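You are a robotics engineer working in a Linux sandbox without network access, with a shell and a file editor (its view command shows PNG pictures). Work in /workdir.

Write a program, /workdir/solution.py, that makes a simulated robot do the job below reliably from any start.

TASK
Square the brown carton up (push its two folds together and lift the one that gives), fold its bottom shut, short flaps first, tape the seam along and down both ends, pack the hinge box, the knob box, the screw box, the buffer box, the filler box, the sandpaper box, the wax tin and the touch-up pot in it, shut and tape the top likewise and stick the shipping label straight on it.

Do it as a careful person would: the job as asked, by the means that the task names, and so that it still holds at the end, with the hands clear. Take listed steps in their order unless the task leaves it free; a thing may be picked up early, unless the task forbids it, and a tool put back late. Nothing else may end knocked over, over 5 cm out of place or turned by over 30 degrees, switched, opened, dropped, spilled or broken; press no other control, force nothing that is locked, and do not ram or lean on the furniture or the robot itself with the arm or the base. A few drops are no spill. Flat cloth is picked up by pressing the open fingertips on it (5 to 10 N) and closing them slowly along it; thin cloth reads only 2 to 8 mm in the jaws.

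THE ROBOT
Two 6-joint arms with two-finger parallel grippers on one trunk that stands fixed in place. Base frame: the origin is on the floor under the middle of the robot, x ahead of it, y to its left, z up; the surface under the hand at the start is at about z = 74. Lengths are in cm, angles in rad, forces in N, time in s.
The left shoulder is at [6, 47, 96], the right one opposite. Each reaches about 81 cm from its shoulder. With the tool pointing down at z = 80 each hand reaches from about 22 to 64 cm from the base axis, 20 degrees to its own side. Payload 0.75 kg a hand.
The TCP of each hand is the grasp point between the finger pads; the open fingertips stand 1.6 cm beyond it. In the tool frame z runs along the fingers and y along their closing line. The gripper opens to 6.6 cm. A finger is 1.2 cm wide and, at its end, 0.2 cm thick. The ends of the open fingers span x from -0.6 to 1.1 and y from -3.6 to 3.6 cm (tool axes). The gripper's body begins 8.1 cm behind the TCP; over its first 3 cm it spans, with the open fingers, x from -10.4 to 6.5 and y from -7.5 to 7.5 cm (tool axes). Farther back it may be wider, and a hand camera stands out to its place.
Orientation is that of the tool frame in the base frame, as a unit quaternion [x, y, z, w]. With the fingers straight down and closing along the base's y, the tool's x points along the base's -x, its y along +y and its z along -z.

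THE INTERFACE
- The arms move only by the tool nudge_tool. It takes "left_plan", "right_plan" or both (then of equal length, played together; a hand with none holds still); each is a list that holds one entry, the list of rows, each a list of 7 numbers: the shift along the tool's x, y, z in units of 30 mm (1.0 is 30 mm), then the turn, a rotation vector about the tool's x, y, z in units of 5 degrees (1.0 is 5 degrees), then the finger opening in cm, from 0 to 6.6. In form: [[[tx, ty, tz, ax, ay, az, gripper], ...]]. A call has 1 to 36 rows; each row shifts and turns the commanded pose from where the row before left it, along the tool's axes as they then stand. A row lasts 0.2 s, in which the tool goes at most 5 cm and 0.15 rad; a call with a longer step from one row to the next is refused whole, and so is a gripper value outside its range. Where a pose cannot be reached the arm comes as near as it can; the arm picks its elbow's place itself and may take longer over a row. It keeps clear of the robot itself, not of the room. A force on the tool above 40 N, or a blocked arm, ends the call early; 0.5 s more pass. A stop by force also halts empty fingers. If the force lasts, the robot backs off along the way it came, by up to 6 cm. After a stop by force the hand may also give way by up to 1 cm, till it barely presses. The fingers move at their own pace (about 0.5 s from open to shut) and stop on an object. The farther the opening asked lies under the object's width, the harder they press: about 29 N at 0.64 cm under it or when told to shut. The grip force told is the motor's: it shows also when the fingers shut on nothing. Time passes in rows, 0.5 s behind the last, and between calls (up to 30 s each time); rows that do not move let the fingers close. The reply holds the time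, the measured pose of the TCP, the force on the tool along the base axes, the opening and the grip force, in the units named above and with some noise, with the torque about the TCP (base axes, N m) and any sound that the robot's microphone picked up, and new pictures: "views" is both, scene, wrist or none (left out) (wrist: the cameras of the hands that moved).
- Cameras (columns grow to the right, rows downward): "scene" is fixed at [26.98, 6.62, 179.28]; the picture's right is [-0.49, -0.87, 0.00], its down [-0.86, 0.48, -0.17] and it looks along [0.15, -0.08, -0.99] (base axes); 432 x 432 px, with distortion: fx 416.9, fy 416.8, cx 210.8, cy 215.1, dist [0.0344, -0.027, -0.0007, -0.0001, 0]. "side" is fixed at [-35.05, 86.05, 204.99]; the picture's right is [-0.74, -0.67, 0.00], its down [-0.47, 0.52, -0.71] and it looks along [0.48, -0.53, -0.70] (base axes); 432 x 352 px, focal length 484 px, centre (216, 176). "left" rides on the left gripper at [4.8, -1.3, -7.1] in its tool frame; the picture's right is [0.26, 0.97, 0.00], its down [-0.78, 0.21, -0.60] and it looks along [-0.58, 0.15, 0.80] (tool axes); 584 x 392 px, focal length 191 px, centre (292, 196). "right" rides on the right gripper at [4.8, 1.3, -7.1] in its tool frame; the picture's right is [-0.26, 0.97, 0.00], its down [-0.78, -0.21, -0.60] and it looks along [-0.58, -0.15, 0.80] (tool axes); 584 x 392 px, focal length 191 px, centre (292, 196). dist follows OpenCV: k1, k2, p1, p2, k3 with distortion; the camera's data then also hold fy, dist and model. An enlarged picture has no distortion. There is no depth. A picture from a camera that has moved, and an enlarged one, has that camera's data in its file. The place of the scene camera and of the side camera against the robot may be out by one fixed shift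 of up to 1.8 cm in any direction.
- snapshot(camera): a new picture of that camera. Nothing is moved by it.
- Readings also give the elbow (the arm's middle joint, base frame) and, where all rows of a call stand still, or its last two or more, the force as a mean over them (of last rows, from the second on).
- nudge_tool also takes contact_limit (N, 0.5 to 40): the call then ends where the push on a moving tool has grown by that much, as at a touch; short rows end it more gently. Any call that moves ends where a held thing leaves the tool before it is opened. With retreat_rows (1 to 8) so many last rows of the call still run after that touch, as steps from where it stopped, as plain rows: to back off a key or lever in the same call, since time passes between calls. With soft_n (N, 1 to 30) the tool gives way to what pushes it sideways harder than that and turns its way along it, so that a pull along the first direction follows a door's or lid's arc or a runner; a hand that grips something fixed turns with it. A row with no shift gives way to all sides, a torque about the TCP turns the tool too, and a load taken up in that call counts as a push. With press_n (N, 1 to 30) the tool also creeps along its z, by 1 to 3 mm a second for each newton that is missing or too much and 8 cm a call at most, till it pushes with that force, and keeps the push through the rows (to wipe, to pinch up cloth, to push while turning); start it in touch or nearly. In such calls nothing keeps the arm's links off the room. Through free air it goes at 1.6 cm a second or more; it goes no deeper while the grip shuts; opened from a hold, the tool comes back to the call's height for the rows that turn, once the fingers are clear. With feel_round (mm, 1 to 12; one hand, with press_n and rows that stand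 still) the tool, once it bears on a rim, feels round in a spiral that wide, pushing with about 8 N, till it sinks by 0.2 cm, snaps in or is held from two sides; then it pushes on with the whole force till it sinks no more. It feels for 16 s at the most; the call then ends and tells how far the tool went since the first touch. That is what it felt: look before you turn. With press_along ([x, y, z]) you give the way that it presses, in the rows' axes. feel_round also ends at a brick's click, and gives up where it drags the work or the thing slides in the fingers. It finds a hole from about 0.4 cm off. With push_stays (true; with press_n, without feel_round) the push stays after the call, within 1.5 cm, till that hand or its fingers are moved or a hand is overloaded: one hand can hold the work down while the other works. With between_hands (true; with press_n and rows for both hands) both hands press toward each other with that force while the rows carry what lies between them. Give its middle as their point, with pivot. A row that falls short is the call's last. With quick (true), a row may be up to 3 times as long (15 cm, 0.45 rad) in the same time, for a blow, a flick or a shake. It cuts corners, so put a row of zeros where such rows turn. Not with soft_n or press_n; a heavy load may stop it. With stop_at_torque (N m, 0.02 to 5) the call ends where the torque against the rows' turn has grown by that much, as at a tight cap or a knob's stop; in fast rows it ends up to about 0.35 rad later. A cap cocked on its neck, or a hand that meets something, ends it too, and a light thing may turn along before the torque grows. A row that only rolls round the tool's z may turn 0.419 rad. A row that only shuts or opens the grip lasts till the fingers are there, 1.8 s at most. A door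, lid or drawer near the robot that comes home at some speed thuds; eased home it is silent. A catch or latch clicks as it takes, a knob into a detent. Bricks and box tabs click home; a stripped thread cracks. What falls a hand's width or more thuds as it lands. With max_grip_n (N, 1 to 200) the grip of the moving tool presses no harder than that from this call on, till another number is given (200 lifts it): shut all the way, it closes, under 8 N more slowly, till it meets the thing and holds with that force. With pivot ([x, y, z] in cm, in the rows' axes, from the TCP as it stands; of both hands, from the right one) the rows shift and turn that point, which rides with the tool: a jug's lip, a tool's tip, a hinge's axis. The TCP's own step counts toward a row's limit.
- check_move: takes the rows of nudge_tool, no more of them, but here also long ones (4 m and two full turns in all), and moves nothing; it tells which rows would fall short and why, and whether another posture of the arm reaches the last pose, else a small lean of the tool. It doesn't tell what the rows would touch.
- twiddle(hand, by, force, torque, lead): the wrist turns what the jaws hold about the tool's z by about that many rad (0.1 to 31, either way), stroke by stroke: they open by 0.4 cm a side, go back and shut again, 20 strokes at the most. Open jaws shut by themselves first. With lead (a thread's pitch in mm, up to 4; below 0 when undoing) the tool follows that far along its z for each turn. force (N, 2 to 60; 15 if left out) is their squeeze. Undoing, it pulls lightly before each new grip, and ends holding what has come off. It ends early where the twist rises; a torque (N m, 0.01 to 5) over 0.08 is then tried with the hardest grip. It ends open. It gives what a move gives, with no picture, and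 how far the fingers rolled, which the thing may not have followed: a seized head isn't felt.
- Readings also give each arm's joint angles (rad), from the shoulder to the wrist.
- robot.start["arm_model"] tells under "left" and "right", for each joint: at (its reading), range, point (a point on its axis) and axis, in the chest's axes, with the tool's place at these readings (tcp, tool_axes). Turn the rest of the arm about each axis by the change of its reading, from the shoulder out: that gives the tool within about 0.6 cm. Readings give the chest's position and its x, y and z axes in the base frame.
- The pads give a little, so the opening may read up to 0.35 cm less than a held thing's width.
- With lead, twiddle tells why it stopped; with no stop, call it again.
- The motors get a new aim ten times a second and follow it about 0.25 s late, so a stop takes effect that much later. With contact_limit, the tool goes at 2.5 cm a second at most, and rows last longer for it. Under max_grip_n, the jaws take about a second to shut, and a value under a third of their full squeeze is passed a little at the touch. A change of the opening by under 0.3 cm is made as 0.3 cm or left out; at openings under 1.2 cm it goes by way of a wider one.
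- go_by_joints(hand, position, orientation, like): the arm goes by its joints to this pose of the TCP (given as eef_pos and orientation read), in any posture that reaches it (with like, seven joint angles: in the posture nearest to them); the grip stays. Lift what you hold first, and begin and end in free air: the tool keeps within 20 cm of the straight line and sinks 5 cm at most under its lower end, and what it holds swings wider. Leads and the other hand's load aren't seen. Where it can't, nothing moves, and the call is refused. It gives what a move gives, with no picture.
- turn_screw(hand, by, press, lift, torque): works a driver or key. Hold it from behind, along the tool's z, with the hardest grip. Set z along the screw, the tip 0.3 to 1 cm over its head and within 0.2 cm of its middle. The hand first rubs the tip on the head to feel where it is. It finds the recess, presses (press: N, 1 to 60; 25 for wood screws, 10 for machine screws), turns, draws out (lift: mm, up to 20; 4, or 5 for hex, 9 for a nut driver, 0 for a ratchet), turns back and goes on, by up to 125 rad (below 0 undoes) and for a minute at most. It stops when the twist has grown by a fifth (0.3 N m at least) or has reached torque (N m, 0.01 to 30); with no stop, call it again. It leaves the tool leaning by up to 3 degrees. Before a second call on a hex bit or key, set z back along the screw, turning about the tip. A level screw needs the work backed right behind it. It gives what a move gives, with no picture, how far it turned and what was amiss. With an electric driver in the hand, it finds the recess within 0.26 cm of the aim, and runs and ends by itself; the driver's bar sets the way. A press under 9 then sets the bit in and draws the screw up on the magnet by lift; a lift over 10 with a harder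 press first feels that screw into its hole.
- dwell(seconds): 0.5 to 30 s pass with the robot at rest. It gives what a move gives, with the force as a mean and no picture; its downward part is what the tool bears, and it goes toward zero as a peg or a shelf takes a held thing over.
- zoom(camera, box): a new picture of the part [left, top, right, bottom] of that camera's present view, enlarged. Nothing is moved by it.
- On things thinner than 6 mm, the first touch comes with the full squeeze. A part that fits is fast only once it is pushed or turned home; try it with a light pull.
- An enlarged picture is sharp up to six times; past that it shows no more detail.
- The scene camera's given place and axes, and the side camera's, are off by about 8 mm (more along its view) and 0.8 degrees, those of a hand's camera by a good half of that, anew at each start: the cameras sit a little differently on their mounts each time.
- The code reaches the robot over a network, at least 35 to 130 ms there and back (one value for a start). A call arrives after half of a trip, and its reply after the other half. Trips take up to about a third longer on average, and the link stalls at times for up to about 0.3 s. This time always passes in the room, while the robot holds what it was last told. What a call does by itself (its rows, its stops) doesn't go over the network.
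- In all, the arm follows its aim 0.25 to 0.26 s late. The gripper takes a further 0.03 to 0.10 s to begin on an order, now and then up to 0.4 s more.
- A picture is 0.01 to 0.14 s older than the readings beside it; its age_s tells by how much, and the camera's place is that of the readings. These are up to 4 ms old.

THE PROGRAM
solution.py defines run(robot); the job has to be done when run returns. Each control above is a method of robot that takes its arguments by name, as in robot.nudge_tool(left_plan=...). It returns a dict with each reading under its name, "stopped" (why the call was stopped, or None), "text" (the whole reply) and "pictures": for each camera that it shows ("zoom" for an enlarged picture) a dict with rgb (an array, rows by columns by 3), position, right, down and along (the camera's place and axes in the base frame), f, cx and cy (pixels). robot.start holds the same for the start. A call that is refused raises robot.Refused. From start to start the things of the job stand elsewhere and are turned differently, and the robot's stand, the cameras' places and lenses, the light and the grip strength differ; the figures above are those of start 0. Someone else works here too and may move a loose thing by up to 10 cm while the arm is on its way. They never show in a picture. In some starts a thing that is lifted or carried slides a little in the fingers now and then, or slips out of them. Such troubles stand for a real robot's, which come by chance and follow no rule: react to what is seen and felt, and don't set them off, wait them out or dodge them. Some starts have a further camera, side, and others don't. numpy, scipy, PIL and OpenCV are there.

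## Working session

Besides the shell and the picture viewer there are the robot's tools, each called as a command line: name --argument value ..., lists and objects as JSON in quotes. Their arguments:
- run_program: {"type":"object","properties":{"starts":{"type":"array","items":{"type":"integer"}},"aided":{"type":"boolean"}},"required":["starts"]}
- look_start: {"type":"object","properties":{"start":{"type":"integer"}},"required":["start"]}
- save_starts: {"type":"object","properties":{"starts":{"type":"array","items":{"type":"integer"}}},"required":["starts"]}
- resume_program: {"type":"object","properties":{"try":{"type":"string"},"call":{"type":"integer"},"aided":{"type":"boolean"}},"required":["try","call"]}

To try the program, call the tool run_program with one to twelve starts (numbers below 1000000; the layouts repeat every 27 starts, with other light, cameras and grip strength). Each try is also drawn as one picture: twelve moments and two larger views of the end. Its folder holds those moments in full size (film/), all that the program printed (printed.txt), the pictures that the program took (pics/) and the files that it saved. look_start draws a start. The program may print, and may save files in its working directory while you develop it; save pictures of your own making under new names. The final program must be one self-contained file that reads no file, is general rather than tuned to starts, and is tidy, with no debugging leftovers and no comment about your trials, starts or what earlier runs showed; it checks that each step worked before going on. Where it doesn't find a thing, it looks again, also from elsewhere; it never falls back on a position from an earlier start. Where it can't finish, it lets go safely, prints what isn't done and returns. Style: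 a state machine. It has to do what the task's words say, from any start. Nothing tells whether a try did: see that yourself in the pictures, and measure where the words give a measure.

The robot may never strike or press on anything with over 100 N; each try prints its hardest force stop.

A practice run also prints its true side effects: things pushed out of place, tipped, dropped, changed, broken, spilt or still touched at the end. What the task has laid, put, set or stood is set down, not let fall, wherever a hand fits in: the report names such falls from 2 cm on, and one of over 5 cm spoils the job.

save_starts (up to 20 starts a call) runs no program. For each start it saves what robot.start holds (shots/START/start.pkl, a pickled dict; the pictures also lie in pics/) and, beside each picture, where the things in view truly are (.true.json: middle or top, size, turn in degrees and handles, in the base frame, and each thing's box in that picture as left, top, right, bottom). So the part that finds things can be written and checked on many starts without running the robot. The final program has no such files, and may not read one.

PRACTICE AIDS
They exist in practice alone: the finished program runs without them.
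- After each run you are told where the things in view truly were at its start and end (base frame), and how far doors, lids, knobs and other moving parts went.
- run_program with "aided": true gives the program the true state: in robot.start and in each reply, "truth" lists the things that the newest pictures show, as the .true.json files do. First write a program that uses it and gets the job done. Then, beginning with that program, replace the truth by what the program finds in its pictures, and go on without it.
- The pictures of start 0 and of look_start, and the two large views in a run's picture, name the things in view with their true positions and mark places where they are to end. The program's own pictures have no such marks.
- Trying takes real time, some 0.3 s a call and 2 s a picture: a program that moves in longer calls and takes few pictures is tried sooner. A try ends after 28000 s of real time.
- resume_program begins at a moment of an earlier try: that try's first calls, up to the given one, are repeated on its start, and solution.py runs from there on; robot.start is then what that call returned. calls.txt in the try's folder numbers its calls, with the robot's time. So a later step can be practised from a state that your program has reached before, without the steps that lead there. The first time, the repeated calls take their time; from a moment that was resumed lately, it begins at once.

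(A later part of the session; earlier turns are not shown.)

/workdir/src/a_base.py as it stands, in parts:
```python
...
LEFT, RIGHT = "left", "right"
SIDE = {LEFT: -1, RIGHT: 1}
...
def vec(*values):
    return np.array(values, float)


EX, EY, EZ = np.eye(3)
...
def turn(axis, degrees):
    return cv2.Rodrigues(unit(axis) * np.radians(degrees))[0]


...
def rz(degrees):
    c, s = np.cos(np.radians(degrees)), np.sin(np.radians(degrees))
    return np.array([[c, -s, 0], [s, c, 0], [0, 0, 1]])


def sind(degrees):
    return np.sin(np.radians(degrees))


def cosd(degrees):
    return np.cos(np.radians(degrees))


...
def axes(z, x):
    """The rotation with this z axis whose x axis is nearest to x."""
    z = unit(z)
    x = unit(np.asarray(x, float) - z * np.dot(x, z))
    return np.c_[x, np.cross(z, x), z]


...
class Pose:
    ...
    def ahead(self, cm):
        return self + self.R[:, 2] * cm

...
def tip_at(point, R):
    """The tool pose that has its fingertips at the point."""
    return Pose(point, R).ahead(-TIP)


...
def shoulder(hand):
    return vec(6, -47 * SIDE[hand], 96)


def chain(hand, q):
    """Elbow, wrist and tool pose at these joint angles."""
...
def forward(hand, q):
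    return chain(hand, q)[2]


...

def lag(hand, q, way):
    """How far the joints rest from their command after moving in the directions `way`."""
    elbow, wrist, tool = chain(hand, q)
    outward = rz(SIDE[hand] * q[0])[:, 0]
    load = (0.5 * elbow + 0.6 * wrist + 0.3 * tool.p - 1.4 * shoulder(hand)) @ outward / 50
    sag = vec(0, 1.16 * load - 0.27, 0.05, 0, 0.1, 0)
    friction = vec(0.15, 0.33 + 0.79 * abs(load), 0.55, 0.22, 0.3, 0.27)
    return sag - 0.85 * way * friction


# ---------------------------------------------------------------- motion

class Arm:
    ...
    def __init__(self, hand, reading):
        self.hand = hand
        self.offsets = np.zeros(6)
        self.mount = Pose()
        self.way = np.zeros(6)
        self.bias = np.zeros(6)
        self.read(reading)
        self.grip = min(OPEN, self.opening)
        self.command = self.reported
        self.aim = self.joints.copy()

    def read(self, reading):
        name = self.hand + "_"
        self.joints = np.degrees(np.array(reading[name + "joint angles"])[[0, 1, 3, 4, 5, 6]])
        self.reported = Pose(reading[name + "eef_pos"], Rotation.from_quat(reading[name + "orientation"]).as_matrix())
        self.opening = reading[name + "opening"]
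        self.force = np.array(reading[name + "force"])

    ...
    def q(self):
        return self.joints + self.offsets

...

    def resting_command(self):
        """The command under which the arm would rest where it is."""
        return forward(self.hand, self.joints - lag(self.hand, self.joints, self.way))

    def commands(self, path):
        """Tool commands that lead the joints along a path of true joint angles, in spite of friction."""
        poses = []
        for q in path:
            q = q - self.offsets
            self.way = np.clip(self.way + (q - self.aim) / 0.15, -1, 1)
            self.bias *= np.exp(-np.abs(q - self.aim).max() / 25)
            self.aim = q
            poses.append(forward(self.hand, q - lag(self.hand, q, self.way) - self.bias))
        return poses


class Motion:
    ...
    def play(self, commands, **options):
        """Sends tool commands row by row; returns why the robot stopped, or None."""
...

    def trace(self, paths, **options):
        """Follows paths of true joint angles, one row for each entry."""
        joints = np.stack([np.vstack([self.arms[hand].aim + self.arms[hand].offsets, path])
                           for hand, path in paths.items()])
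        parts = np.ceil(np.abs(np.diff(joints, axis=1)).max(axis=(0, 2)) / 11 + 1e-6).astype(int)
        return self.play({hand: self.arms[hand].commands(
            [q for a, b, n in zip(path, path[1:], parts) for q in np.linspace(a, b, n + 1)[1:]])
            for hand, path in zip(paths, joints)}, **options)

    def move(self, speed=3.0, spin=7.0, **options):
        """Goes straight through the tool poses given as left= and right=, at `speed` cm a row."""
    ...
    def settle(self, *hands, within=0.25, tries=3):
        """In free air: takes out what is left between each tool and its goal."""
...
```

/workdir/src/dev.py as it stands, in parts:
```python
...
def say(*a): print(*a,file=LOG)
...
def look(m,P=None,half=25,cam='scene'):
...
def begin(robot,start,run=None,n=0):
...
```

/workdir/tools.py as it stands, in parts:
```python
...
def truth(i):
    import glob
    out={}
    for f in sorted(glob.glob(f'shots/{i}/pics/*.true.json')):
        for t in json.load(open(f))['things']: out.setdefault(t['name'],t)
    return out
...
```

```bash
cd /workdir; cat src/dev.py; cat mk.sh; cat res.py; cat tools.py; cat dry.py
```

```text
# ---- development helpers
import pickle, time, os
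import sys,types
_mod=types.ModuleType('devmod'); sys.modules['devmod']=_mod
for _k,_v in list(globals().items()):
    if isinstance(_v,type) and _v.__module__==__name__: _v.__module__='devmod'; setattr(_mod,_k,_v)
np.set_printoptions(precision=2,suppress=True,linewidth=200)
DRY=bool(os.environ.get('DRY'))
LOG=open('log.txt','w',buffering=1)
def say(*a): print(*a,file=LOG)
CAL={2:(vec(-0.74,-0.03,0.66,2.06,-1.1,0.43),vec(0.83,1.08,-0.31,-3.9,-0.82,3.78))}
class Rec:
    def __init__(s,robot):
        s.r=robot; s.start=robot.start; s.Refused=robot.Refused; s.n=0; s.truth={}; s.calls=[]; s.see(robot.start)
    def see(s,r):
        for t in r.get('truth') or []: s.truth[t['name']]=dict(t,n=s.n)
    def __getattr__(s,name):
        f=getattr(s.r,name)
        def g(**k):
            r=f(**k); s.n+=1; s.see(r); return r
        return g
HANDPTS=np.array([(x,y,z) for x in(-1.8,1.8) for y in(-7.6,7.6) for z in(-7.7,-10.1)]+[(6.2,y,z) for y in(-2.2,2.2) for z in(-7.5,-9.3)]+[(x,y,z) for x in(-6,-11.5) for y in(-2.5,2.5) for z in(-9.5,-14)]+[(x,y,-21) for x in(-3,3) for y in(-3,3)])
class DevMotion(Motion):
    def trace(s,paths,**o):
        for h,p in paths.items():
            p=np.array(p); sl=[slack(q) for q in p]; k=int(np.argmin(sl)); w=[]
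            if sl[k]<3 or p[:,2].max()>163: w.append('slack %.0f at %d/%d q=%s'%(sl[k],k,len(p),np.round(p[k])))
            if np.abs(p[:,4]).min()<12: w.append('singular %.0f'%np.abs(p[:,4]).min())
            P=np.concatenate([forward(h,q)@HANDPTS for q in p])
            if ((P[:,0]<16)&(P[:,2]<85)).any(): w.append('slab')
            P=P[P[:,0]>21]
            if len(P) and P[:,2].min()<75: w.append('table %.1f'%P[:,2].min())
            if w: say('  WARN',h,*w)
        return super().trace(paths,**o)
    def play(s,commands,**o):
        if DRY:
            for h in commands:
                a=s.arms[h]; a.joints=a.aim.copy(); a.command=commands[h][-1]; a.reported=forward(h,a.joints); a.opening=a.grip
            s.robot.n+=1; say(s.robot.n,*['%s tip %s q %s'%(h[0],np.round(s.arms[h].tip,1),np.round(s.arms[h].q).astype(int)) for h in commands]); return
        r=super().play(commands,**o)
        t=''
        for h in commands:
            a=s.arms[h]; t+=' %s tip %s err %s F %s g %.2f'%(h[0],np.round(a.tip,1),np.round(a.pose.p-a.goal.p,1),np.round(a.force).astype(int),a.opening)
            s.robot.calls.append(dict(n=s.robot.n,h=h,q=a.joints,qc=inverse(h,a.command,a.joints),aim=a.aim,way=a.way.copy(),F=a.force,g=a.opening,stop=r,bias=a.bias.copy()))
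        extra=[l for l in s.reply['text'].split('\n') if not re.match(r'(left|right)_(eef_pos|orientation|force|wrist_torque|opening|gripper_force|joint angles|elbow):|chest|clock|stops so|(left|right) joints allow',l)]
        say(s.robot.n,s.reply['clock'],re.sub(r'\[ +','[',re.sub(' +',' ',t)),*extra)
        s.dump()
        if r and 'row\'s line' not in r and getattr(s,'strict',True): raise Trouble(r)
        return r
    def dump(s):
        with open('state.pkl','ab') as f: pickle.dump((s.robot.n,{h:dict(vars(a)) for h,a in s.arms.items()},getattr(s,'extra',None)),f)
        pickle.dump(s.robot.calls,open('calls.pkl','wb'))
class _U(pickle.Unpickler):
    def find_class(s,m,n): return globals()[n] if n in globals() and not m.startswith('numpy') else super().find_class(m,n)
def restore(m,run,n):
    f=open('/workdir/runs/%s/state.pkl'%run,'rb'); best=None
    try:
        while 1:
            e=_U(f).load()
            if e[0]<=n: best=e
    except EOFError: pass
    for h,d in best[1].items(): vars(m.arms[h]).update(d)
    m.robot.n=n; m.extra=best[2]
def angles(m):
    t=m.robot.truth; n=m.robot.n
    say('   ',' | '.join('%s %.0f'%(k.replace('brown carton ',''),v['now']) for k,v in sorted(t.items()) if 'now' in v and v['n']==n),
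        *['%s %s yaw %s tilt %s'%(k,t[k]['centre'],t[k]['yaw'],t[k]['tilt']) for k in('brown carton','red tape gun') if k in t and t[k]['n']==n])
def look(m,P=None,half=25,cam='scene'):
    if DRY: return
    if cam=='side' and cam not in m.sc: return
    if P is None: r=m.robot.snapshot(camera=cam)
    else:
        sc=m.sc[cam]; q=np.array(P)-sc['position']; d=q@sc['along']; u=sc['cx']+sc['f']*(q@sc['right'])/d; v=sc['cy']+sc['f']*(q@sc['down'])/d; w=sc['f']*half/d
        H,W=sc['rgb'].shape[:2]; w=min(w,H/2); u=np.clip(u,w,W-w); v=np.clip(v,w,H-w)
        r=m.robot.zoom(camera=cam,box=[int(u-w),int(v-w),int(u+w),int(v+w)])
    angles(m); return r
def begin(robot,start,run=None,n=0):
    m=DevMotion(Rec(robot)); m.sc=pickle.load(open('/workdir/shots/%d/start.pkl'%start,'rb'))['pictures']
    if run:
        restore(m,run,n)
        if not DRY: m.take(robot.start) if 'clock' in robot.start else 0
    else:
        for h,o in zip((LEFT,RIGHT),CAL[start]): m.arms[h].offsets=o
    if DRY: robot.m=m
    return m,m.arms[LEFT],m.arms[RIGHT]
def series(m,key,waits,cam='scene'):
    if DRY: return
    out=[]; clock=m.reply['clock']
    for w in waits:
        if w: clock=m.robot.dwell(seconds=w)['clock']
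        r=m.robot.snapshot(camera=cam); clock+=.13
        out.append('%.1f:'%clock+'/'.join('%.0f'%t['now'] for k in key for t in r['truth'] if t['name']=='brown carton '+k))
    say('series',key,*out)
#!/bin/bash
cat src/[a-c]_*.py src/dev.py "$@" > solution.py; python3 -m py_compile solution.py
from tools import *
r=max(glob.glob('runs/*'),key=os.path.getmtime) if len(sys.argv)<5 else 'runs/'+sys.argv[4]
os.path.exists('v/a.png') and os.remove('v/a.png'); print(r); print(open(r+'/log.txt').read())
ps=[p for p in pics(r,sys.argv[3] if len(sys.argv)>3 else '*') if '/000_' not in p]
if ps: show(ps,int(sys.argv[1]) if len(sys.argv)>1 else 4,float(sys.argv[2]) if len(sys.argv)>2 else 1)
import pickle, json, numpy as np, cv2
from PIL import Image
def st(i): return pickle.load(open(f'shots/{i}/start.pkl','rb'))
def truth(i):
    import glob
    out={}
    for f in sorted(glob.glob(f'shots/{i}/pics/*.true.json')):
        for t in json.load(open(f))['things']: out.setdefault(t['name'],t)
    return out
def save(name,img,s=1):
    if s!=1: img=cv2.resize(img,None,fx=s,fy=s,interpolation=cv2.INTER_CUBIC)
    Image.fromarray(img).save('v/'+name+'.png')
def mont(ims,cols):
    h=max(i.shape[0] for i in ims); w=max(i.shape[1] for i in ims)
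    rows=(len(ims)+cols-1)//cols
    M=np.zeros((h*rows,w*cols,3),np.uint8)
    for k,i in enumerate(ims): M[k//cols*h:k//cols*h+i.shape[0],k%cols*w:k%cols*w+i.shape[1]]=i
    return M
import glob, sys, os
def lastrun():
    return sorted(glob.glob('runs/*'))[-1]
def pic(path):
    d=json.load(open(path[:-4]+'.json')); d={k:(np.array(v) if isinstance(v,list) else v) for k,v in d.items()}
    d['rgb']=np.array(Image.open(path).convert('RGB')); return d
def pics(run,pat='*'): return sorted(glob.glob(f'{run}/pics/{pat}.png'))
def show(paths,cols=3,s=1,name='a'):
    ims=[]
    for p in paths:
        im=np.array(Image.open(p).convert('RGB'))
        if s!=1: im=cv2.resize(im,None,fx=s,fy=s,interpolation=cv2.INTER_AREA if s<1 else cv2.INTER_CUBIC)
        cv2.putText(im,os.path.basename(p)[:-4],(3,14),0,0.5,(255,255,0),1); ims.append(im)
    save(name,mont(ims,cols))
import os,sys,runpy,pickle
os.environ['DRY']='1'
class R:
    start=pickle.load(open('/workdir/shots/%s/start.pkl'%(sys.argv[2] if len(sys.argv)>2 else 2),'rb'))
    class Refused(Exception): pass
    def __getattr__(s,n): return lambda **k: dict(s.start)
os.makedirs('/tmp/dry',exist_ok=True); os.chdir('/tmp/dry')
try: runpy.run_path('/workdir/solution.py')['run'](R())
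finally:
    L=open('log.txt').read().split('\n')
    if len(sys.argv)>1 and sys.argv[1]=='v': print('\n'.join(L))
    else: print('\n'.join(l+' -> '+L[i+1] for i,l in enumerate(L) if 'WARN' in l) or 'dry ok',len(L))
```

```bash
cd /workdir; for f in exp/e1.py exp/e2.py exp/e3.py exp/e4.py exp/e4b.py exp/e5.py exp/e6.py exp/e7.py exp/e7b.py; do echo "### $f"; cat $f; done; python3 -c "
from tools import *
import json
t=truth(2)
for k,v in t.items(): print(json.dumps(v))
"
```

```text
### exp/e1.py
def run(robot):
    m,L,R=begin(robot,2)
    K=on_table(41,-3.5,0); c=K@vec(0,-6,8)
    RL=K.R@rx(-28)@DOWN; RR=K.R@rx(15)@DOWN
    L.grip=R.grip=0
    A=K@vec(2,12,.3); B=K@vec(0,-12,.3); C=K@vec(0,-29,.4)
    m.move(left=tip_at(A+vec(0,1.2,12),RL),right=tip_at(C+vec(0,-1.5,12),RR),speed=4)
    m.move(left=tip_at(A+vec(0,1.2,3),RL),right=tip_at(C+vec(0,-1.5,3),RR))
    m.settle(LEFT,RIGHT)
    m.move(left=tip_at(A+vec(0,1.2,0),RL),right=tip_at(C+vec(0,-1.5,0),RR),speed=1)
    look(m,c,32)
    m.move(left=tip_at(A+vec(0,0,0),RL),right=tip_at(C+vec(0,.6,0),RR),speed=.5)
    look(m,c,32)
    def arc(a,r=16.4): return tip_at(B+K.R@vec(0,-r*cosd(a),r*sind(a)),K.R@rx(15+a*.45)@DOWN)
    for a0,a1 in((0,15),(15,45),(45,70)):
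        m.move(right=[arc(a) for a in np.arange(a0+3,a1+1,3)],speed=1.5)
        look(m,c,32)
### exp/e2.py
def run(robot):
    global lag
    lag0=lag; lag=lambda h,q,w:0.5*lag0(h,q,w)
    CAL[2]=(np.zeros(6),np.zeros(6))
    m,L,R=begin(robot,2); rng=np.random.default_rng(int(robot.start['left_eef_pos'][0]*100))
    def sample(h,base=None):
        while 1:
            if base is None:
                p=vec(rng.uniform(22,62),-SIDE[h]*(rng.uniform(12,55) if h==RIGHT else rng.uniform(10,20)),rng.uniform(90,115))
                a=heading(p-shoulder(h)); P=Pose(p,rz(a+rng.uniform(-30,30))@ry(rng.uniform(-60,15))@rz(rng.uniform(-40,40))@DOWN)
            else: P=Pose(base.p+rng.uniform(-3,3,3),from_rotvec(rng.uniform(-.08,.08,3))@base.R)
            q=postures(h,P)[0][0]
            if slack(q)>5 and q[4]>15 and abs(q[3])<70 and P.p[2]>88 and -SIDE[h]*P.p[1]>9: return q
    for i in range(25):
        m.swing(left=sample(LEFT),right=sample(RIGHT))
        for k in range(3):
            m.move(left=forward(LEFT,sample(LEFT,L.goal)),right=forward(RIGHT,sample(RIGHT,R.goal)),speed=[.7,1.5,3][k])
### exp/e3.py
def run(robot):
    m,L,R=begin(robot,2,'016_start2',41)
    K=on_table(40.9,-10.2,-1); c=K@vec(0,0,8)
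    B=K@vec(0,-12,.3)
    RL=K.R@rx(-40)@DOWN
    P=K@vec(2,12.3,0)
    def fork(a,r=17.,back=0):
        C=B+K.R@vec(0,-r*cosd(a),r*sind(a)); Rr=K.R@rx(np.interp(a,[45,90,150],[55,30,10]))@DOWN
        return Pose(C,Rr).ahead(-back+np.interp(a,[45,90,150],[.3,.6,-.3]))
    R.grip=3
    m.move(left=[tip_at(P+vec(0,3,3),RL),tip_at(P+vec(0,1,2),RL),tip_at(P+vec(0,1,-.3),RL)],right=[R.goal+vec(0,-12,0),fork(45,back=8),fork(45,back=3)])
    m.move(left=tip_at(P+vec(0,0,-.3),RL),right=fork(45),speed=1)
    look(m,c,32)
    m.move(right=[fork(a) for a in np.arange(45,91,5)],speed=1.5)
    look(m,c,32)
    m.move(left=[L.goal+vec(0,4,6),L.goal+vec(-5,20,20)])
    look(m,c,32)
    m.move(right=[fork(a) for a in np.arange(90,151,5)],speed=1.5)
    look(m,c,32)
    m.move(right=[fork(a) for a in np.arange(150,89,-5)]+[fork(90,back=4)],speed=1.5)
    look(m,c,32)
    series(m,['left wall'],[2,10])
### exp/e4.py
def gun_at(p,t,n,phi):
    x=-(cosd(phi)*t+sind(phi)*n); y=-(sind(phi)*t-cosd(phi)*n)
    Rg=np.c_[x,y,np.cross(x,y)]
    return Pose(p-Rg@vec(14.1,-5.15,0),Rg)
def run(robot):
    m,L,R=begin(robot,2,'019_start2',34)
    hold=Pose((-4.26,-2.37,-.46),axes((.66,.01,-.75),(-.75,0,-.66)))
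    def at(x,y,z,phi,t=EY): return gun_at(vec(x,y,z),t,EZ,phi)@hold
    m.move(left=[L.goal+vec(0,0,10),L.goal+vec(-5,15,20)],right=at(41,-22,80,120),speed=3,spin=5)
    m.move(right=at(41,-22,75.3,120),speed=.7)
    m.move(right=at(41,-17,75.3,120),speed=.7)
    look(m,vec(41,-19,77),10)
    m.move(right=at(41,-17,80,120),speed=1)
    t=rz(70)@EY
    say(postures(RIGHT,at(43,0,80,70,t)))
    m.move(right=at(43,-1,80,70,t),speed=2,spin=5)
    m.move(right=at(43,-1,75.2,70,t),speed=.7)
    look(m,vec(41,0,77),10)
    m.move(right=at(37.5,1,75.2,70,t),speed=.7)
    look(m,vec(41,0,77),10)
    m.move(right=at(35,2,78,70,t),speed=.7)
    look(m,vec(41,0,77),10)
    look(m,cam='left')
### exp/e4b.py
def gun_at(p,t,n,phi):
    x=-(cosd(phi)*t+sind(phi)*n); y=-(sind(phi)*t-cosd(phi)*n)
    Rg=np.c_[x,y,np.cross(x,y)]
    return Pose(p-Rg@vec(14.1,-5.15,0),Rg)
def run(robot):
    m,L,R=begin(robot,2,'019_start2',34)
    hold=Pose((-4.26,-2.37,-.46),axes((.66,.01,-.75),(-.75,0,-.66)))
    def at(x,y,z,phi,t=EY): return gun_at(vec(x,y,z),t,EZ,phi)@hold
    m.move(left=[L.goal+vec(0,0,10),L.goal+vec(-5,15,20)],right=at(41,-22,80,120),speed=3,spin=5)
    say(m.reply['text']); say({k:v for k,v in m.reply.items() if k not in('text','pictures')})
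### exp/e5.py
def run(robot):
    m,L,R=begin(robot,2)
    def probe(h,poses):
        cur=m.arms[h].command; rows=[]
        for p in poses:
            ch=cur.inv()@p; rows.append([*(ch.p/3),*(np.degrees(rotvec(ch.R))/5),0.]); cur=p
        t=robot.check_move(**{h+'_plan':[np.array(rows).tolist()]})['text']
        return t
    F=axes(EX,-EZ)
    first=True
    for name,Rr in (('fwd',F),('down',DOWN)):
      for z in (85,100,115):
        for y in (-22,-14,-7,0,5):
            w=[vec(x,y,z) for x in np.arange(28,-6,-1.)]
            t=probe(RIGHT,[Pose(p,Rr).ahead(20) for p in w])
            if first: say(t); first=False
            k=re.search(r'row (\d+): ([^;]*)',t)
            say(name,'wrist y',y,'z',z,'x',k and (29-int(k.group(1)),k.group(2)))
### exp/e6.py
def run(robot):
    m,L,R=begin(robot,2,'025_start2',56)
    C=Pose((41,-11.8,82.5),rz(-1)); c=C.p+vec(0,0,6)
    def hands(C,gap,shear=0):
        return {h:C@tip_at((0,-s*(12.2+gap)-.5,2.2+s*shear),axes((0,s,0),-EZ)) for h,s in SIDE.items()}
    def through(*ws): return {h:[w[h] for w in ws] for h in SIDE}
    for h in SIDE: say(postures(h,hands(C,2)[h]))
    L.grip=R.grip=6.4
    m.move(**through(hands(C+vec(0,0,10),5),hands(C,3)))
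    m.settle(LEFT,RIGHT)
    m.move(**hands(C,-1.2),speed=.7)
    look(m,c,32)
    C1=Pose((40,-10,92),C.R)
    m.move(**hands(C1,-1.2),speed=1.5)
    look(m,c,32)
    m.move(**through(*[hands(Pose(C1.p,C.R@ry(a)),-1.2) for a in range(5,91,5)]),speed=1.5)
    look(m,c,32)
    C2=Pose((40,-10,87.5),C.R@ry(90))
    m.move(**hands(C2,-1.2),speed=.7)
    look(m,c,32)
    m.move(**hands(C2,4),speed=.7)
    look(m,c,32)
### exp/e7.py
def run(robot):
    m,L,R=begin(robot,2,'027_start2',87)
    C=Pose((39.2,-10.05,92.5),rz(-3)); c=C.p
    def endtool(h,t): s=SIDE[h]; return axes((0,s*sind(t),-cosd(t)),(0,-s,0))
    def short(h,a,off=0,r=6.5,t=None):
        s=SIDE[h]; t=t or np.interp(a,[0,90,130],[60,45,35])
        return C@tip_at(vec(0,-s*12,-.2)+r*vec(0,s*sind(a),cosd(a))+(.2+off)*vec(0,-s*cosd(a),sind(a)),endtool(h,t))
    def long(h,e,a,off=0,r=6.5,up=0,t=50,y=3.5):
        s=SIDE[h]
        return C@tip_at(vec(e*8.6,-s*y,.2+up)+r*vec(-e*sind(a),0,cosd(a))+(.4+off)*vec(e*cosd(a),0,sind(a)),endtool(h,t))
    def wedge(y,z): return C@tip_at((0,y,z),ry(-12)@DOWN)
    R.grip=6.6
    m.move(right=[R.goal+vec(0,-2,10),wedge(-3.5,12)],left=[short(LEFT,a,r=5) for a in range(10,61,10)])
    m.move(right=wedge(-3.2,6)); m.settle(RIGHT)
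    m.move(right=wedge(-2.5,-1.3),left=[short(LEFT,105,r=4.5)],speed=1)
    look(m,cam='right')
    m.move(right=[wedge(-1,-2),wedge(0,-2.6)],speed=.6)
    look(m,cam='right')
    m.move(left=[short(LEFT,60,r=4,off=2),long(LEFT,1,0,-8,up=5,y=11),long(LEFT,1,0,2,up=5,y=10),long(LEFT,1,0,2,y=8)])
    look(m,cam='right'); look(m,c,25)
    m.move(left=[long(LEFT,1,a,y=8,r=6) for a in range(0,51,10)],speed=1)
    look(m,cam='right'); look(m,c,25)
    m.move(right=[wedge(0,4)+vec(-1,0,0),wedge(-5,14)],speed=2)
    look(m,cam='right')
    m.move(left=[long(LEFT,1,a,y=8,r=6,t=45) for a in range(50,101,10)],speed=1)
    look(m,cam='right'); look(m,c,25)
### exp/e7b.py
def run(robot):
    m,L,R=begin(robot,2,'029_start2',91)
    C=Pose((39.2,-10.05,92.5),rz(-3)); c=C.p
    def endtool(h,t): s=SIDE[h]; return axes((0,s*sind(t),-cosd(t)),(0,-s,0))
    def short(h,a,off=0,r=6.5,t=None):
        s=SIDE[h]; t=t or np.interp(a,[0,90,130],[60,45,35])
        return C@tip_at(vec(0,-s*12,-.2)+r*vec(0,s*sind(a),cosd(a))+(.2+off)*vec(0,-s*cosd(a),sind(a)),endtool(h,t))
    def long(h,e,a,off=0,r=6.5,up=0,t=50,y=3.5):
        s=SIDE[h]
        return C@tip_at(vec(e*8.6,-s*y,.2+up)+r*vec(-e*sind(a),0,cosd(a))+(.4+off)*vec(e*cosd(a),0,sind(a)),endtool(h,t))
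    def wedge(y,z): return C@tip_at((0,y,z),ry(-12)@DOWN)

    m.move(left=[short(LEFT,125,r=5,t=42)],right=wedge(-2.2,-2),speed=1)
    look(m,cam='right')
    m.move(right=[wedge(.2,-2.4),wedge(.2,-3.4)],speed=.6)
    look(m,cam='right')
    m.move(left=[short(LEFT,60,r=4,off=2),long(LEFT,1,0,-8,up=5,y=11),long(LEFT,1,0,2,up=5,y=10),long(LEFT,1,0,2,y=8)])
    look(m,cam='right')
    m.move(left=[long(LEFT,1,a,y=8,r=6.5) for a in range(0,31,10)],speed=1)
    look(m,cam='right')
    m.move(left=[long(LEFT,1,a,y=8,r=6.5) for a in range(30,61,10)],speed=1)
    look(m,cam='right'); look(m,c+vec(0,0,4),12);look(m,c+vec(0,0,4),12,'side')
{"name": "brown carton", "centre": [41.0, -3.5, 74.2], "size": [24.0, 10.1, 0.4], "yaw": -90.0, "tilt": 0, "foot_top_z": [74.0, 74.3], "box": [214, 42, 223, 122]}
{"name": "hinge box", "centre": [37.1, 13.9, 75.8], "size": [7.0, 4.8, 3.6], "yaw": -92.0, "tilt": 0, "foot_top_z": [74.0, 77.6], "box": [226, 34, 289, 99]}
{"name": "brown carton inside", "top": [36.5, -3.5, 82.8], "size": [22.8, 15.8], "yaw": -90.0}
{"name": "knob box", "centre": [27.5, 25.7, 76.0], "size": [5.0, 4.8, 4.0], "yaw": 158.0, "tilt": 0, "foot_top_z": [74.0, 78.0], "box": [343, 0, 413, 45]}
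{"name": "screw box", "centre": [65.2, 21.4, 75.4], "size": [5.8, 4.0, 2.8], "yaw": -83.0, "tilt": 0, "foot_top_z": [74.0, 76.8], "box": [255, 214, 283, 239]}
{"name": "buffer box", "centre": [35.7, 29.5, 75.1], "size": [5.5, 3.8, 2.2], "yaw": -169.0, "tilt": 0, "foot_top_z": [74.0, 76.2], "box": [349, 69, 392, 117]}
{"name": "filler box", "centre": [52.3, 16.1, 75.1], "size": [7.0, 3.4, 2.2], "yaw": -78.0, "tilt": 0, "foot_top_z": [74.0, 76.2], "box": [234, 157, 276, 182]}
{"name": "sandpaper box", "centre": [47.8, 30.5, 75.2], "size": [7.0, 4.8, 2.5], "yaw": -45.0, "tilt": 0, "foot_top_z": [74.0, 76.5], "box": [316, 147, 364, 190]}
{"name": "wax tin", "centre": [61.5, -5.5, 75.3], "size": [5.0, 5.0, 2.6], "yaw": -15.0, "tilt": 0, "foot_top_z": [74.0, 76.6]}
{"name": "touch-up pot", "centre": [36.5, 22.1, 76.0], "size": [4.4, 4.4, 4.0], "yaw": -11.0, "tilt": 0, "foot_top_z": [74.0, 78.0], "box": [302, 64, 337, 104]}
{"name": "shipping label", "centre": [65.5, -28.0, 81.5], "size": [7.6, 11.4, 0.0], "yaw": -90.0, "tilt": 0, "foot_top_z": [81.4, 81.6]}
{"name": "brown carton back bottom flap", "centre": [31.6, -20.5, 75.2], "handles": [[28.1, -24.4, 75.2]], "moves": "turns", "axis": [0.0, -1.0, 0.0], "pivot": [35.9, -20.5, 75.2], "now": 0.0, "shut_open": [90.0, 0.0]}
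{"name": "brown carton front bottom flap", "centre": [31.6, -3.5, 74.2], "handles": [[28.1, 0.4, 74.2]], "moves": "turns", "axis": [0.0, 1.0, 0.0], "pivot": [35.9, -3.5, 74.2], "now": 0.0, "shut_open": [90.0, 0.0], "box": [219, 0, 222, 42]}
{"name": "end rail", "centre": [39.0, 42.5, 84.3], "size": [4.0, 1.9, 19.0], "yaw": -90.0, "tilt": 0, "foot_top_z": [74.8, 93.8], "box": [422, 136, 575, 225]}
{"name": "brown carton left bottom flap", "centre": [32.0, 0.0, 74.9], "handles": [[28.5, -2.7, 75.0]], "moves": "turns", "axis": [0.0, -1.0, 0.03], "pivot": [36.3, 0.0, 74.9], "now": 0.0, "shut_open": [90.0, 0.0], "box": [83, 0, 221, 47]}
{"name": "brown carton back wall", "centre": [41.0, -20.5, 75.2], "moves": "turns", "axis": [-1.0, 0.0, 0.0], "pivot": [41.0, -32.5, 75.0], "now": 178.0, "shut_open": [90.0, 0.0], "box": [0, 0, 96, 89]}
```

View /workdir/start0/pics/000_scene.png

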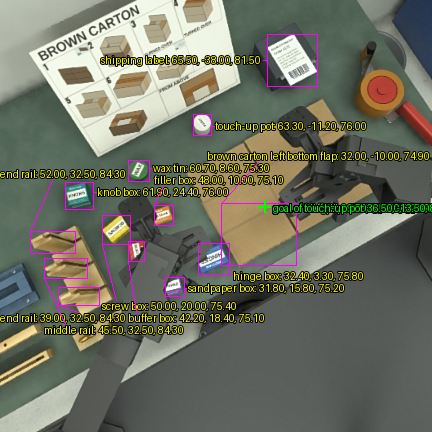

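```bash
cd /workdir; cat lag2.py; ls runs/*/calls.pkl; cat runs/030_start2/log.txt | cut -c1-260
```

```text
import sys,pickle,glob; sys.path.insert(0,'src'); from a_base import *
np.set_printoptions(precision=3,suppress=True,linewidth=200)
def feat(h,q):
    e,w,P=chain(h,q); S=shoulder(h); d=unit((w-S)*vec(1,1,0)); r=lambda X:(X-S)@d
    f=unit(w-e); s=SIDE[h]; z=P.R[:,2]; ax5=unit(np.cross(f,z))
    g=np.cross(z,-EZ)
    return [0,(r(e)*.5+r(w)*.9+(r(P.p)-r(w))*.3)/50,((r(w)-r(e))*.9+(r(P.p)-r(w))*.3)/30,s*g@f,g@ax5,0]
for f in sorted(glob.glob(sys.argv[1]+'*/calls.pkl')):
  C=pickle.load(open(f,'rb'))
  for h in SIDE:
    c=[e for e in C if e['h']==h]; D=np.array([e['q']-e['qc'] for e in c])[1:]; dq=np.diff([e['q'] for e in c],axis=0); G=np.array([feat(h,e['q']) for e in c])[1:]; W=np.array([e['way'] for e in c])[1:]
    print(f,h)
    for j in range(6):
        ok=(abs(dq[:,j])>1)&(W[:,j]*dq[:,j]>0); s=np.sign(dq[ok,j]); g=G[ok,j]
        X=np.c_[np.ones(len(s)),g,-s,-s*abs(g)]; k=np.linalg.lstsq(X,D[ok,j],rcond=None)[0]; r=D[ok,j]-X@k
        print('  ',j,k,'sd %.2f'%r.std(),'auto %.2f'%np.corrcoef(r[1:],r[:-1])[0,1],ok.sum(),'g',g.min().round(2),g.max().round(2))
runs/011_start2/calls.pkl
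runs/012_start16/calls.pkl
runs/012_start26/calls.pkl
runs/013_start2/calls.pkl
runs/014_start2/calls.pkl
runs/016_start2/calls.pkl
runs/017_start2/calls.pkl
runs/018_start2/calls.pkl
runs/019_start2/calls.pkl
runs/020_start2/calls.pkl
runs/021_start2/calls.pkl
runs/022_start2/calls.pkl
runs/023_start2/calls.pkl
runs/025_start2/calls.pkl
runs/026_start2/calls.pkl
runs/027_start2/calls.pkl
runs/028_start2/calls.pkl
runs/029_start2/calls.pkl
runs/030_start2/calls.pkl
92 210.5  l tip [39.4 -2.7 90.9] err [-0.2 -0.4 1.3] F [1 -3 7] g 0.00 r tip [39.2 -12.4 91.1] err [0.1 -0.1 0.6] F [1 -2 5] g 6.59
    back bottom flap -1 | front bottom flap -3 | left bottom flap 112 | left wall 88 | right bottom flap 99 brown carton [30.7, -9.3, 87.6] yaw -93.0 tilt 90
94 212.7  r tip [39.6 -9.8 89.9] err [0.3 0.1 0.8] F [2 1 6] g 6.59
    back wall 92 | front bottom flap -2 | left bottom flap 108 | left wall 88 | right bottom flap 108 brown carton [30.8, -7.1, 87.6] yaw -93.0 tilt 90
96 216.1  l tip [50.6 -2.7 99.7] err [-0. -0. 0.5] F [2 -2 3] g 0.00
    back bottom flap -1 | back wall 92 | front bottom flap -2 | left bottom flap 61 | right bottom flap 109 brown carton [30.8, -7.1, 87.6] yaw -93.0 tilt 90
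98 218.4  l tip [46.2 -1.8 99.5] err [0.9 0.5 1. ] F [14 -5 4] g 0.00
    back bottom flap 9 | back wall 92 | front bottom flap -1 | left bottom flap 60 | right bottom flap 109 brown carton [29.1, -8.2, 87.6] yaw -84.0 tilt 90
100 220.6  l tip [44.8 -1.3 99.7] err [1.9 1. 3.4] F [16 -4 13] g 0.00
    back bottom flap 9 | back wall 92 | front bottom flap -1 | left bottom flap 60 | right bottom flap 109 brown carton [28.2, -8.5, 87.6] yaw -81.0 tilt 90
    back bottom flap 9 | back wall 92 | front bottom flap -1 | left bottom flap 60 | right bottom flap 109 brown carton [28.2, -8.5, 87.6] yaw -81.0 tilt 90
    back bottom flap 9 | back wall 92 | front bottom flap -1 | left bottom flap 60 | right bottom flap 109 brown carton [28.1, -8.5, 87.6] yaw -81.0 tilt 90
```

```bash
cd /workdir; python3 lag2.py runs/012; cat > lag3.py <<'E'
import sys,pickle,glob; sys.path.insert(0,'src'); from a_base import *
np.set_printoptions(precision=2,suppress=True,linewidth=200)
for f in sorted(glob.glob(sys.argv[1]+'*/calls.pkl')):
  for e in pickle.load(open(f,'rb')):
    P=forward(e['h'],e['q']); G=forward(e['h'],e['aim'])
    print(f[5:8],e['n'],e['h'][0],'err',P.p-G.p,'dq',e['q']-e['aim'],'way',e['way'],'lag',e['q']-e['qc'],'F',e['F'].round(),e['q'].round())
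E
python3 lag3.py runs/028;python3 lag3.py runs/029
```

```text
runs/012_start16/calls.pkl left
   0 [-2.773  0.     0.297  0.   ] sd 3.13 auto 0.75 78 g 0.0 0.0
   1 [ 1.174  5.206  6.303 -5.027] sd 2.50 auto 0.70 70 g 0.23 1.4
   2 [ 27.95  -33.332   0.056   0.214] sd 3.97 auto 0.57 81 g 0.81 1.04
   3 [ 1.077  1.487 -1.145  2.646] sd 3.19 auto 0.34 82 g -0.66 0.36
   4 [-0.404 -0.605  0.704 -2.772] sd 3.85 auto 0.56 78 g -0.31 0.68
   5 [-4.79   0.    -0.496  0.   ] sd 5.14 auto 0.69 80 g 0.0 0.0
runs/012_start16/calls.pkl right
   0 [6.433 0.    1.059 0.   ] sd 5.35 auto 0.41 75 g 0.0 0.0
   1 [-6.589  7.444  0.801 -0.115] sd 5.98 auto 0.87 74 g 0.05 1.3
   2 [  8.686 -16.553   9.438 -10.39 ] sd 5.88 auto 0.80 83 g 0.68 1.0
   3 [-1.216  3.357  1.426 -8.591] sd 6.42 auto 0.65 79 g -0.66 0.4
   4 [ 6.583  1.61  -0.511  2.45 ] sd 4.26 auto 0.74 83 g -0.52 0.71
   5 [-5.133  0.     1.025  0.   ] sd 8.74 auto 0.68 80 g 0.0 0.0
runs/012_start26/calls.pkl left
   0 [0.128 0.    0.142 0.   ] sd 0.17 auto 0.45 78 g 0.0 0.0
   1 [-0.274  1.164  0.329  0.785] sd 0.18 auto 0.16 88 g 0.55 1.32
   2 [ 0.059 -0.043  0.369  0.215] sd 0.34 auto 0.04 87 g 0.8 1.06
   3 [-0.306 -0.221  0.151  0.44 ] sd 0.35 auto 0.46 86 g -0.3 0.46
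   4 [ 0.112  0.158  0.35  -0.097] sd 0.23 auto 0.18 82 g -0.19 0.8
   5 [0.057 0.    0.295 0.   ] sd 0.36 auto 0.35 83 g 0.0 0.0
runs/012_start26/calls.pkl right
   0 [-0.788  0.     0.074  0.   ] sd 0.90 auto 0.57 84 g 0.0 0.0
   1 [-0.132  0.404  0.543  0.682] sd 0.37 auto 0.35 73 g -0.04 1.05
   2 [ 0.816 -0.43   0.464  0.067] sd 0.23 auto 0.13 84 g 0.73 1.04
   3 [ 1.437 -1.439  0.194  0.337] sd 0.95 auto 0.67 86 g -0.58 0.47
   4 [-0.006  0.394  0.377 -0.332] sd 0.55 auto 0.56 82 g -0.21 0.59
   5 [-1.122  0.    -0.005  0.   ] sd 1.04 auto 0.56 91 g 0.0 0.0
028 88 r err [-0.07  0.1   0.16] dq [ 0.04 -0.04  0.03  0.39  0.32 -0.28] way [-1. -1.  1.  1.  1. -1.] lag [ 0.17  1.16 -0.39  0.2   0.16 -0.05] F [ 6.  2. -1.] [   8.    0.  122.   73.   67. -119.]
028 89 l err [-0.17 -0.34  0.89] dq [ 0.44 -0.62 -0.47 -0.38  0.19  0.47] way [-1. -1.  1.  1. -1. -1.] lag [ 0.57  1.69 -0.89 -0.56  0.55  0.7 ] F [  7. -10.   2.] [ 52.  42.  57.  12.  66. -46.]
028 92 l err [-0.   -0.1   0.01] dq [ 0.25  0.   -0.28 -0.81 -0.25  0.38] way [-1. -1.  1.  1. -1. -1.] lag [ 0.38  1.93 -0.69 -0.99  0.1   0.61] F [ 7. -7. -0.] [ 41.  23.  86.  57.  50. -86.]
028 94 l err [0.04 0.11 0.43] dq [ 0.08 -0.57  0.01 -0.95 -0.14  0.5 ] way [ 1.  1.  1.  1. -1. -1.] lag [-0.05 -0.63 -0.41 -1.13  0.22  0.72] F [ 1. -1.  2.] [ 58.  17.  91.  45.  38. -66.]
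028 94 r err [ 0.01 -0.04  0.49] dq [-0.17 -0.26 -0.28  0.35  0.45 -0.31] way [ 1.  1.  1.  1. -1. -1.] lag [-0.3  -0.3  -0.7   0.17  0.8  -0.08] F [ 1. -0.  2.] [ 20.  22.  83.  57.  63. -91.]
028 95 l err [-1.43 -0.29  0.84] dq [ 1.33 -1.12  0.09 -0.8   0.77  1.26] way [-1.  1. -1.  1.  1. -1.] lag [ 1.46 -1.15  0.61 -0.99  0.61  1.49] F [-16.  16.   2.] [ 55.  21.  83.  45.  43. -67.]
028 95 r err [ 1.62 -1.57  0.72] dq [-2.2  -0.42 -0.73 -0.4  -0.63 -1.04] way [ 1. -1.  1.  1. -1. -1.] lag [-2.33  1.3  -1.15 -0.59 -0.27 -0.81] F [18. -6.  4.] [ 20.  15.  93.  58.  58. -95.]
028 98 l err [-2.48 -0.58  2.19] dq [ 2.15 -2.62  0.42 -0.36  1.12  1.33] way [-1.  1. -1.  1.  1. -1.] lag [ 2.28 -2.63  0.94 -0.55  0.96  1.56] F [-26.  26.  10.] [ 54.  24.  80.  46.  45. -69.]
028 98 r err [ 3.73 -3.76  2.18] dq [-5.48 -1.79 -1.17 -0.08 -1.62 -1.36] way [ 1. -1.  1.  1. -1. -1.] lag [-5.61 -0.16 -1.59 -0.26 -1.26 -1.13] F [ 28. -20.  12.] [ 18.  10. 100.  61.  53. -98.]
028 101 l err [0. 0. 0.] dq [0. 0. 0. 0. 0. 0.] way [-1.  1.  1.  1. -1. -1.] lag [ 0.07  0.18 -0.24 -0.15  0.1   0.25] F [ 1. -1.  3.] [ 54.  25.  79.  47.  46. -71.]
028 101 r err [0. 0. 0.] dq [0. 0. 0. 0. 0. 0.] way [ 1.  1.  1.  1. -1. -1.] lag [ 0.    0.1  -0.08  0.01  0.    0.03] F [-4. -3. -2.] [  17.    9.  102.   62.   52. -100.]
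029 88 l err [ 0.18 -0.01  0.83] dq [-0.11 -0.6  -0.38 -0.13  0.09 -0.03] way [ 1.  1. -1. -1. -1.  1.] lag [-0.24 -0.61  0.13  0.05  0.44 -0.26] F [-6.  7.  2.] [ 44.  28.  81.  52.  47. -81.]
029 88 r err [0.   0.02 0.48] dq [ 0.08 -0.66  0.15 -0.15 -0.52  0.07] way [ 1.  1. -1. -1.  1.  1.] lag [-0.05 -0.75  0.67  0.03 -0.68 -0.16] F [-5. -7. -5.] [49. 15. 69. -6. 88. 49.]
029 89 r err [-0.05 -0.04  0.47] dq [-0.04 -0.75  0.24  0.14 -0.27 -0.57] way [ 1.  1.  1. -1. -1.  1.] lag [-0.17 -0.83 -0.17  0.32  0.08 -0.8 ] F [1. 0. 3.] [49. 15. 80. -6. 77. 50.]
029 90 r err [-0.   -0.04 -0.09] dq [ 0.07 -0.12  0.36 -0.26 -0.33  0.35] way [ 1.   0.8  1.  -1.  -1.   0.8] lag [-0.09 -0.62  0.14  0.03 -0.19 -0.29] F [-3. -4. -1.] [49. 16. 80. -6. 77. 51.]
029 91 l err [-0.02 -0.41  1.45] dq [ 0.34 -1.11 -0.47 -0.03 -0.26  0.2 ] way [ 1.  1. -1. -1.  1.  1.] lag [ 0.21 -1.09  0.04  0.16 -0.41 -0.03] F [-5.  5.  5.] [ 47.  31.  77.  39.  48. -71.]
029 91 r err [0.02 0.1  0.69] dq [ 0.11 -0.89  0.09 -0.13 -0.26  0.39] way [ 1.  1.  1. -1. -1.  1.] lag [-0.04 -1.33 -0.2   0.12 -0.04 -0.12] F [2. 1. 5.] [50. 19. 87. -7. 65. 54.]
029 93 r err [ 0.34 -0.34  0.57] dq [-0.39 -0.59 -0.13 -0.45  0.43  0.06] way [ 1.  1. -1. -1.  1.  1.] lag [-0.53 -0.94  0.49 -0.2   0.16 -0.41] F [ -6. -12.   3.] [51. 24. 83. -7. 67. 56.]
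029 95 l err [-0.1  -0.07  0.54] dq [ 0.21 -0.32 -0.5  -0.58  0.25  0.32] way [ 1.  1.  1.  1. -1. -1.] lag [ 0.08 -0.22 -0.92 -0.77  0.6   0.55] F [ 2. -2.  4.] [ 37.  48.  38.  41.  69. -65.]
029 98 l err [1.43 0.89 0.91] dq [-1.25 -0.74 -0.47 -1.1  -0.55  0.13] way [ 1. -1.  1.  1. -1. -1.] lag [-1.38  1.44 -0.89 -1.29 -0.19  0.36] F [14. -0.  4.] [ 40.  33.  69.  47.  54. -76.]
029 101 r err [-0.04  0.06 -0.04] dq [ 0.03 -0.07  0.18  0.14 -0.22 -0.17] way [-1. -1. -1.  1.  1. -1.] lag [ 0.15  1.48  0.74 -0.03 -0.42 -0.03] F [-0.  1. -5.] [48. 13. 68. -5. 91. 47.]
029 103 l err [-0.   -0.07  0.66] dq [ 0.13 -0.59 -0.22 -0.47  0.07 -0.04] way [ 0.9  1.   1.   1.  -1.  -1. ] lag [ 0.01 -0.56 -0.64 -0.66  0.43  0.19] F [ 2. -1.  3.] [ 43.  34.  74.  44.  50. -76.]
```

```bash
cd /workdir; python3 - <<'E'
s=open('src/a_base.py').read()
old=s[s.index('def lag(hand, q, way):'):s.index('# ---------------------------------------------------------------- motion')]
new='''def sag_and_friction(hand, q):
    """By how many degrees gravity pulls the joints off their command and friction holds them back."""
    elbow, wrist, tool = chain(hand, q)
    outward = rz(SIDE[hand] * q[0])[:, 0]
    load = (0.5 * elbow + 0.6 * wrist + 0.3 * tool.p - 1.4 * shoulder(hand)) @ outward / 50
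    return vec(0, 1.16 * load - 0.4, 0, 0, 0.1, 0), vec(0.15, 0.33 + 0.79 * abs(load), 0.55, 0.3, 0.3, 0.3)


'''
s=s.replace(old,new)
s=s.replace('''        self.bias = np.zeros(6)
        self.read(reading)''','''        self.bias = np.zeros(6)
        self.traits = np.tile(vec(0, 1), (6, 1))
        self.doubt = np.tile(np.diag([0.2, 0.3]) ** 2, (6, 1, 1))
        self.read(reading)''')
s=s.replace('''    def resting_command(self):
        """The command under which the arm would rest where it is."""
        return forward(self.hand, self.joints - lag(self.hand, self.joints, self.way))
''','''    def lag(self, q):
        """How far the joints rest from their command, given the way they last moved."""
        sag, friction = sag_and_friction(self.hand, q)
        return sag + self.traits[:, 0] - self.way * friction * self.traits[:, 1]

    def learn(self):
        """After a move through free air: refines each joint's sag and friction."""
        friction = sag_and_friction(self.hand, self.joints)[1]
        for j, miss in enumerate(self.joints - self.aim + self.bias):
            if abs(self.way[j]) == 1 and abs(miss) < 1.3:
                row = vec(1, -self.way[j] * friction[j])
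                gain = self.doubt[j] @ row / (row @ self.doubt[j] @ row + 0.25 ** 2)
                self.traits[j] += gain * miss
                self.doubt[j] += np.diag([0.04, 0.02]) ** 2 - np.outer(gain, row @ self.doubt[j])

    def resting_command(self):
        """The command under which the arm would rest where it is."""
        return forward(self.hand, self.joints - self.lag(self.joints))
''')
s=s.replace("q - lag(self.hand, q, self.way) - self.bias","q - self.lag(q) - self.bias")
s=s.replace('''    def trace(self, paths, **options):
        """Follows paths of true joint angles, one row for each entry."""''','''    def trace(self, paths, free=True, **options):
        """Follows paths of true joint angles, one row for each entry; `free` if nothing pushes back."""''')
s=s.replace('''        return self.play({hand: self.arms[hand].commands(
            [q for a, b, n in zip(path, path[1:], parts) for q in np.linspace(a, b, n + 1)[1:]])
            for hand, path in zip(paths, joints)}, **options)
''','''        stopped = self.play({hand: self.arms[hand].commands(
            [q for a, b, n in zip(path, path[1:], parts) for q in np.linspace(a, b, n + 1)[1:]])
            for hand, path in zip(paths, joints)}, **options)
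        if free and not stopped:
            for hand in paths:
                self.arms[hand].learn()
        return stopped
''')
open('src/a_base.py','w').write(s)
E
cat > exp/e8.py <<'E'
def run(robot):
    m,L,R=begin(robot,2,'026_start2',69)
    C=Pose((39.65,-9.95,92.5),rz(-3)); c=C.p
    def endtool(h,t): s=SIDE[h]; return axes((0,s*sind(t),-cosd(t)),(0,-s,0))
    def shortpt(h,a,x=0,off=0,r=4):
        s=SIDE[h]
        return vec(x,-s*12,-.2)+r*vec(0,s*sind(a),cosd(a))+(.4+off)*vec(0,-s*cosd(a),sind(a))
    def short(h,a,x=0,off=0,r=4,t=48): return C@tip_at(shortpt(h,a,x,off,r),endtool(h,t))
    def fork(a,rho,x=3.5,off=0,back=0):
        Rr=endtool(LEFT,48); Rr=turn(EY*0+Rr[:,2],rho)@Rr
        d=Rr[:,1]*np.sign(endtool(LEFT,48)[0,1])
        return (C@tip_at(shortpt(LEFT,a,x,off)+3.35*d,Rr)).ahead(-back)
    say(fork(100,0).R,fork(100,90).R)
    L.grip=6.6; R.grip=0
    m.move(left=[L.goal+vec(0,3,8),fork(0,0,4.2,off=3)],right=[R.goal+vec(0,-3,8),short(RIGHT,0,-2,off=3)])
    m.settle(LEFT,RIGHT)
    m.move(left=[fork(a,0,4.2-a/150) for a in range(0,106,15)],right=[short(RIGHT,a,-2) for a in range(0,106,15)],speed=1)
    look(m,c,25); look(m,c,25,'side')
    m.move(left=[fork(105,r) for r in range(5,61,5)],speed=1)
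    look(m,c,25); look(m,c,25,'side')
    m.move(left=[fork(105,r) for r in range(60,101,5)],speed=1)
    look(m,c,25); look(m,c,25,'side')
    say(L.traits.T,R.traits.T)
E
./mk.sh exp/e8.py; python3 dry.py v
```

```text
[[ 0.04  1.   -0.04]
 [ 0.67 -0.05 -0.74]
 [-0.74  0.   -0.67]] [[ 1.   -0.04 -0.04]
 [-0.05 -0.67 -0.74]
 [-0.    0.74 -0.67]]
70 l tip [48.   5.  96.3] q [ 31  32  72  49  60 -82] r tip [ 36.8 -25.2  96.3] q [  11   -2  123   56   60 -106]
71 l tip [46.9 -2.3 91.7] q [ 39  42  64  49  53 -78] r tip [ 37.2 -17.9  91.7] q [  23    7  122   65   47 -109]
72 l tip [45.1 -4.1 93.8] q [  41   40   63   47   53 -133]
  WARN left slack 1 at 8/9 q=[  43.   37.   69.   48.   50. -174.]
73 l tip [42.9 -4.3 94.1] q [  43   37   69   48   50 -174]
[[ 0. -0. -0.  0. -0.  0.]
 [ 1.  1.  1.  1.  1.  1.]] [[ 0. -0. -0.  0.  0.  0.]
 [ 1.  1.  1.  1.  1.  1.]]
```

```bash
cd /workdir; cat > exp/e8.py <<'E'
def run(robot):
    m,L,R=begin(robot,2,'026_start2',69)
    C=Pose((39.65,-9.95,92.5),rz(-3)); c=C.p
    def endtool(h,t): s=SIDE[h]; return axes((0,s*sind(t),-cosd(t)),(0,-s,0))
    def shortpt(h,a,x=0,off=0,r=4):
        s=SIDE[h]
        return vec(x,-s*12,-.2)+r*vec(0,s*sind(a),cosd(a))+(.4+off)*vec(0,-s*cosd(a),sind(a))
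    def short(h,a,x=0,off=0,r=4,t=48): return C@tip_at(shortpt(h,a,x,off,r),endtool(h,t))
    def fork(a,rho,x=3.5,off=0,back=0):
        Rr=endtool(LEFT,48)@rz(-rho)
        return (C@tip_at(shortpt(LEFT,a,-x,off)-3.35*Rr[:,1],Rr)).ahead(-back)
    def long(h,e,a,off=0,r=6,up=0,t=48,y=6):
        s=SIDE[h]
        return C@tip_at(vec(e*8.6,-s*y,.2+up)+r*vec(-e*sind(a),0,cosd(a))+(.4+off)*vec(e*cosd(a),0,sind(a)),endtool(h,t))
    L.grip=6.6; R.grip=0
    m.move(left=[L.goal+vec(0,3,8),fork(0,0,4.2,off=3)],right=[R.goal+vec(0,-3,8),short(RIGHT,0,2,off=3)])
    m.settle(LEFT,RIGHT)
    m.move(left=[fork(a,0,4.2-a/150) for a in range(0,106,15)],right=[short(RIGHT,a,2) for a in range(0,106,15)],speed=1)
    look(m,c,25); look(m,c,25,'side')
    m.move(left=[fork(105,r) for r in range(5,61,5)],speed=1)
    look(m,c,25); look(m,c,25,'side')
    m.move(left=[fork(105,r) for r in range(60,101,5)],speed=1)
    look(m,c,25); look(m,c,25,'side')
    m.move(right=[short(RIGHT,105,2).ahead(-9),long(RIGHT,1,0,2.5,y=15),long(RIGHT,1,0,2.5)])
    look(m,c,25)
    m.move(right=[long(RIGHT,1,a) for a in range(0,91,10)],speed=1.2)
    look(m,c,25); look(m,c,25,'side')
    say(L.traits.T,R.traits.T)
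E
./mk.sh exp/e8.py; python3 dry.py v
```

```text
70 l tip [32.9  5.8 96.3] q [ 42   9 108  57  43 -87] r tip [ 40.8 -25.4  96.3] q [   9    4  115   55   62 -106]
71 l tip [33.2 -1.6 91.7] q [ 49  23  98  59  37 -86] r tip [ 41.2 -18.1  91.7] q [  21   13  113   62   51 -107]
72 l tip [34.8 -3.6 93.8] q [ 49  25  89  53  40 -18]
73 l tip [37.  -4.  94.1] q [48 28 84 51 43 24]
74 r tip [ 50.8 -16.5  98.7] q [ 18  23  82  50  64 -88]
75 r tip [ 41.9 -16.1  93.1] q [  23   14  109   60   51 -102]
[[ 0. -0. -0.  0. -0.  0.]
 [ 1.  1.  1.  1.  1.  1.]] [[ 0. -0. -0.  0.  0.  0.]
 [ 1.  1.  1.  1.  1.  1.]]
```

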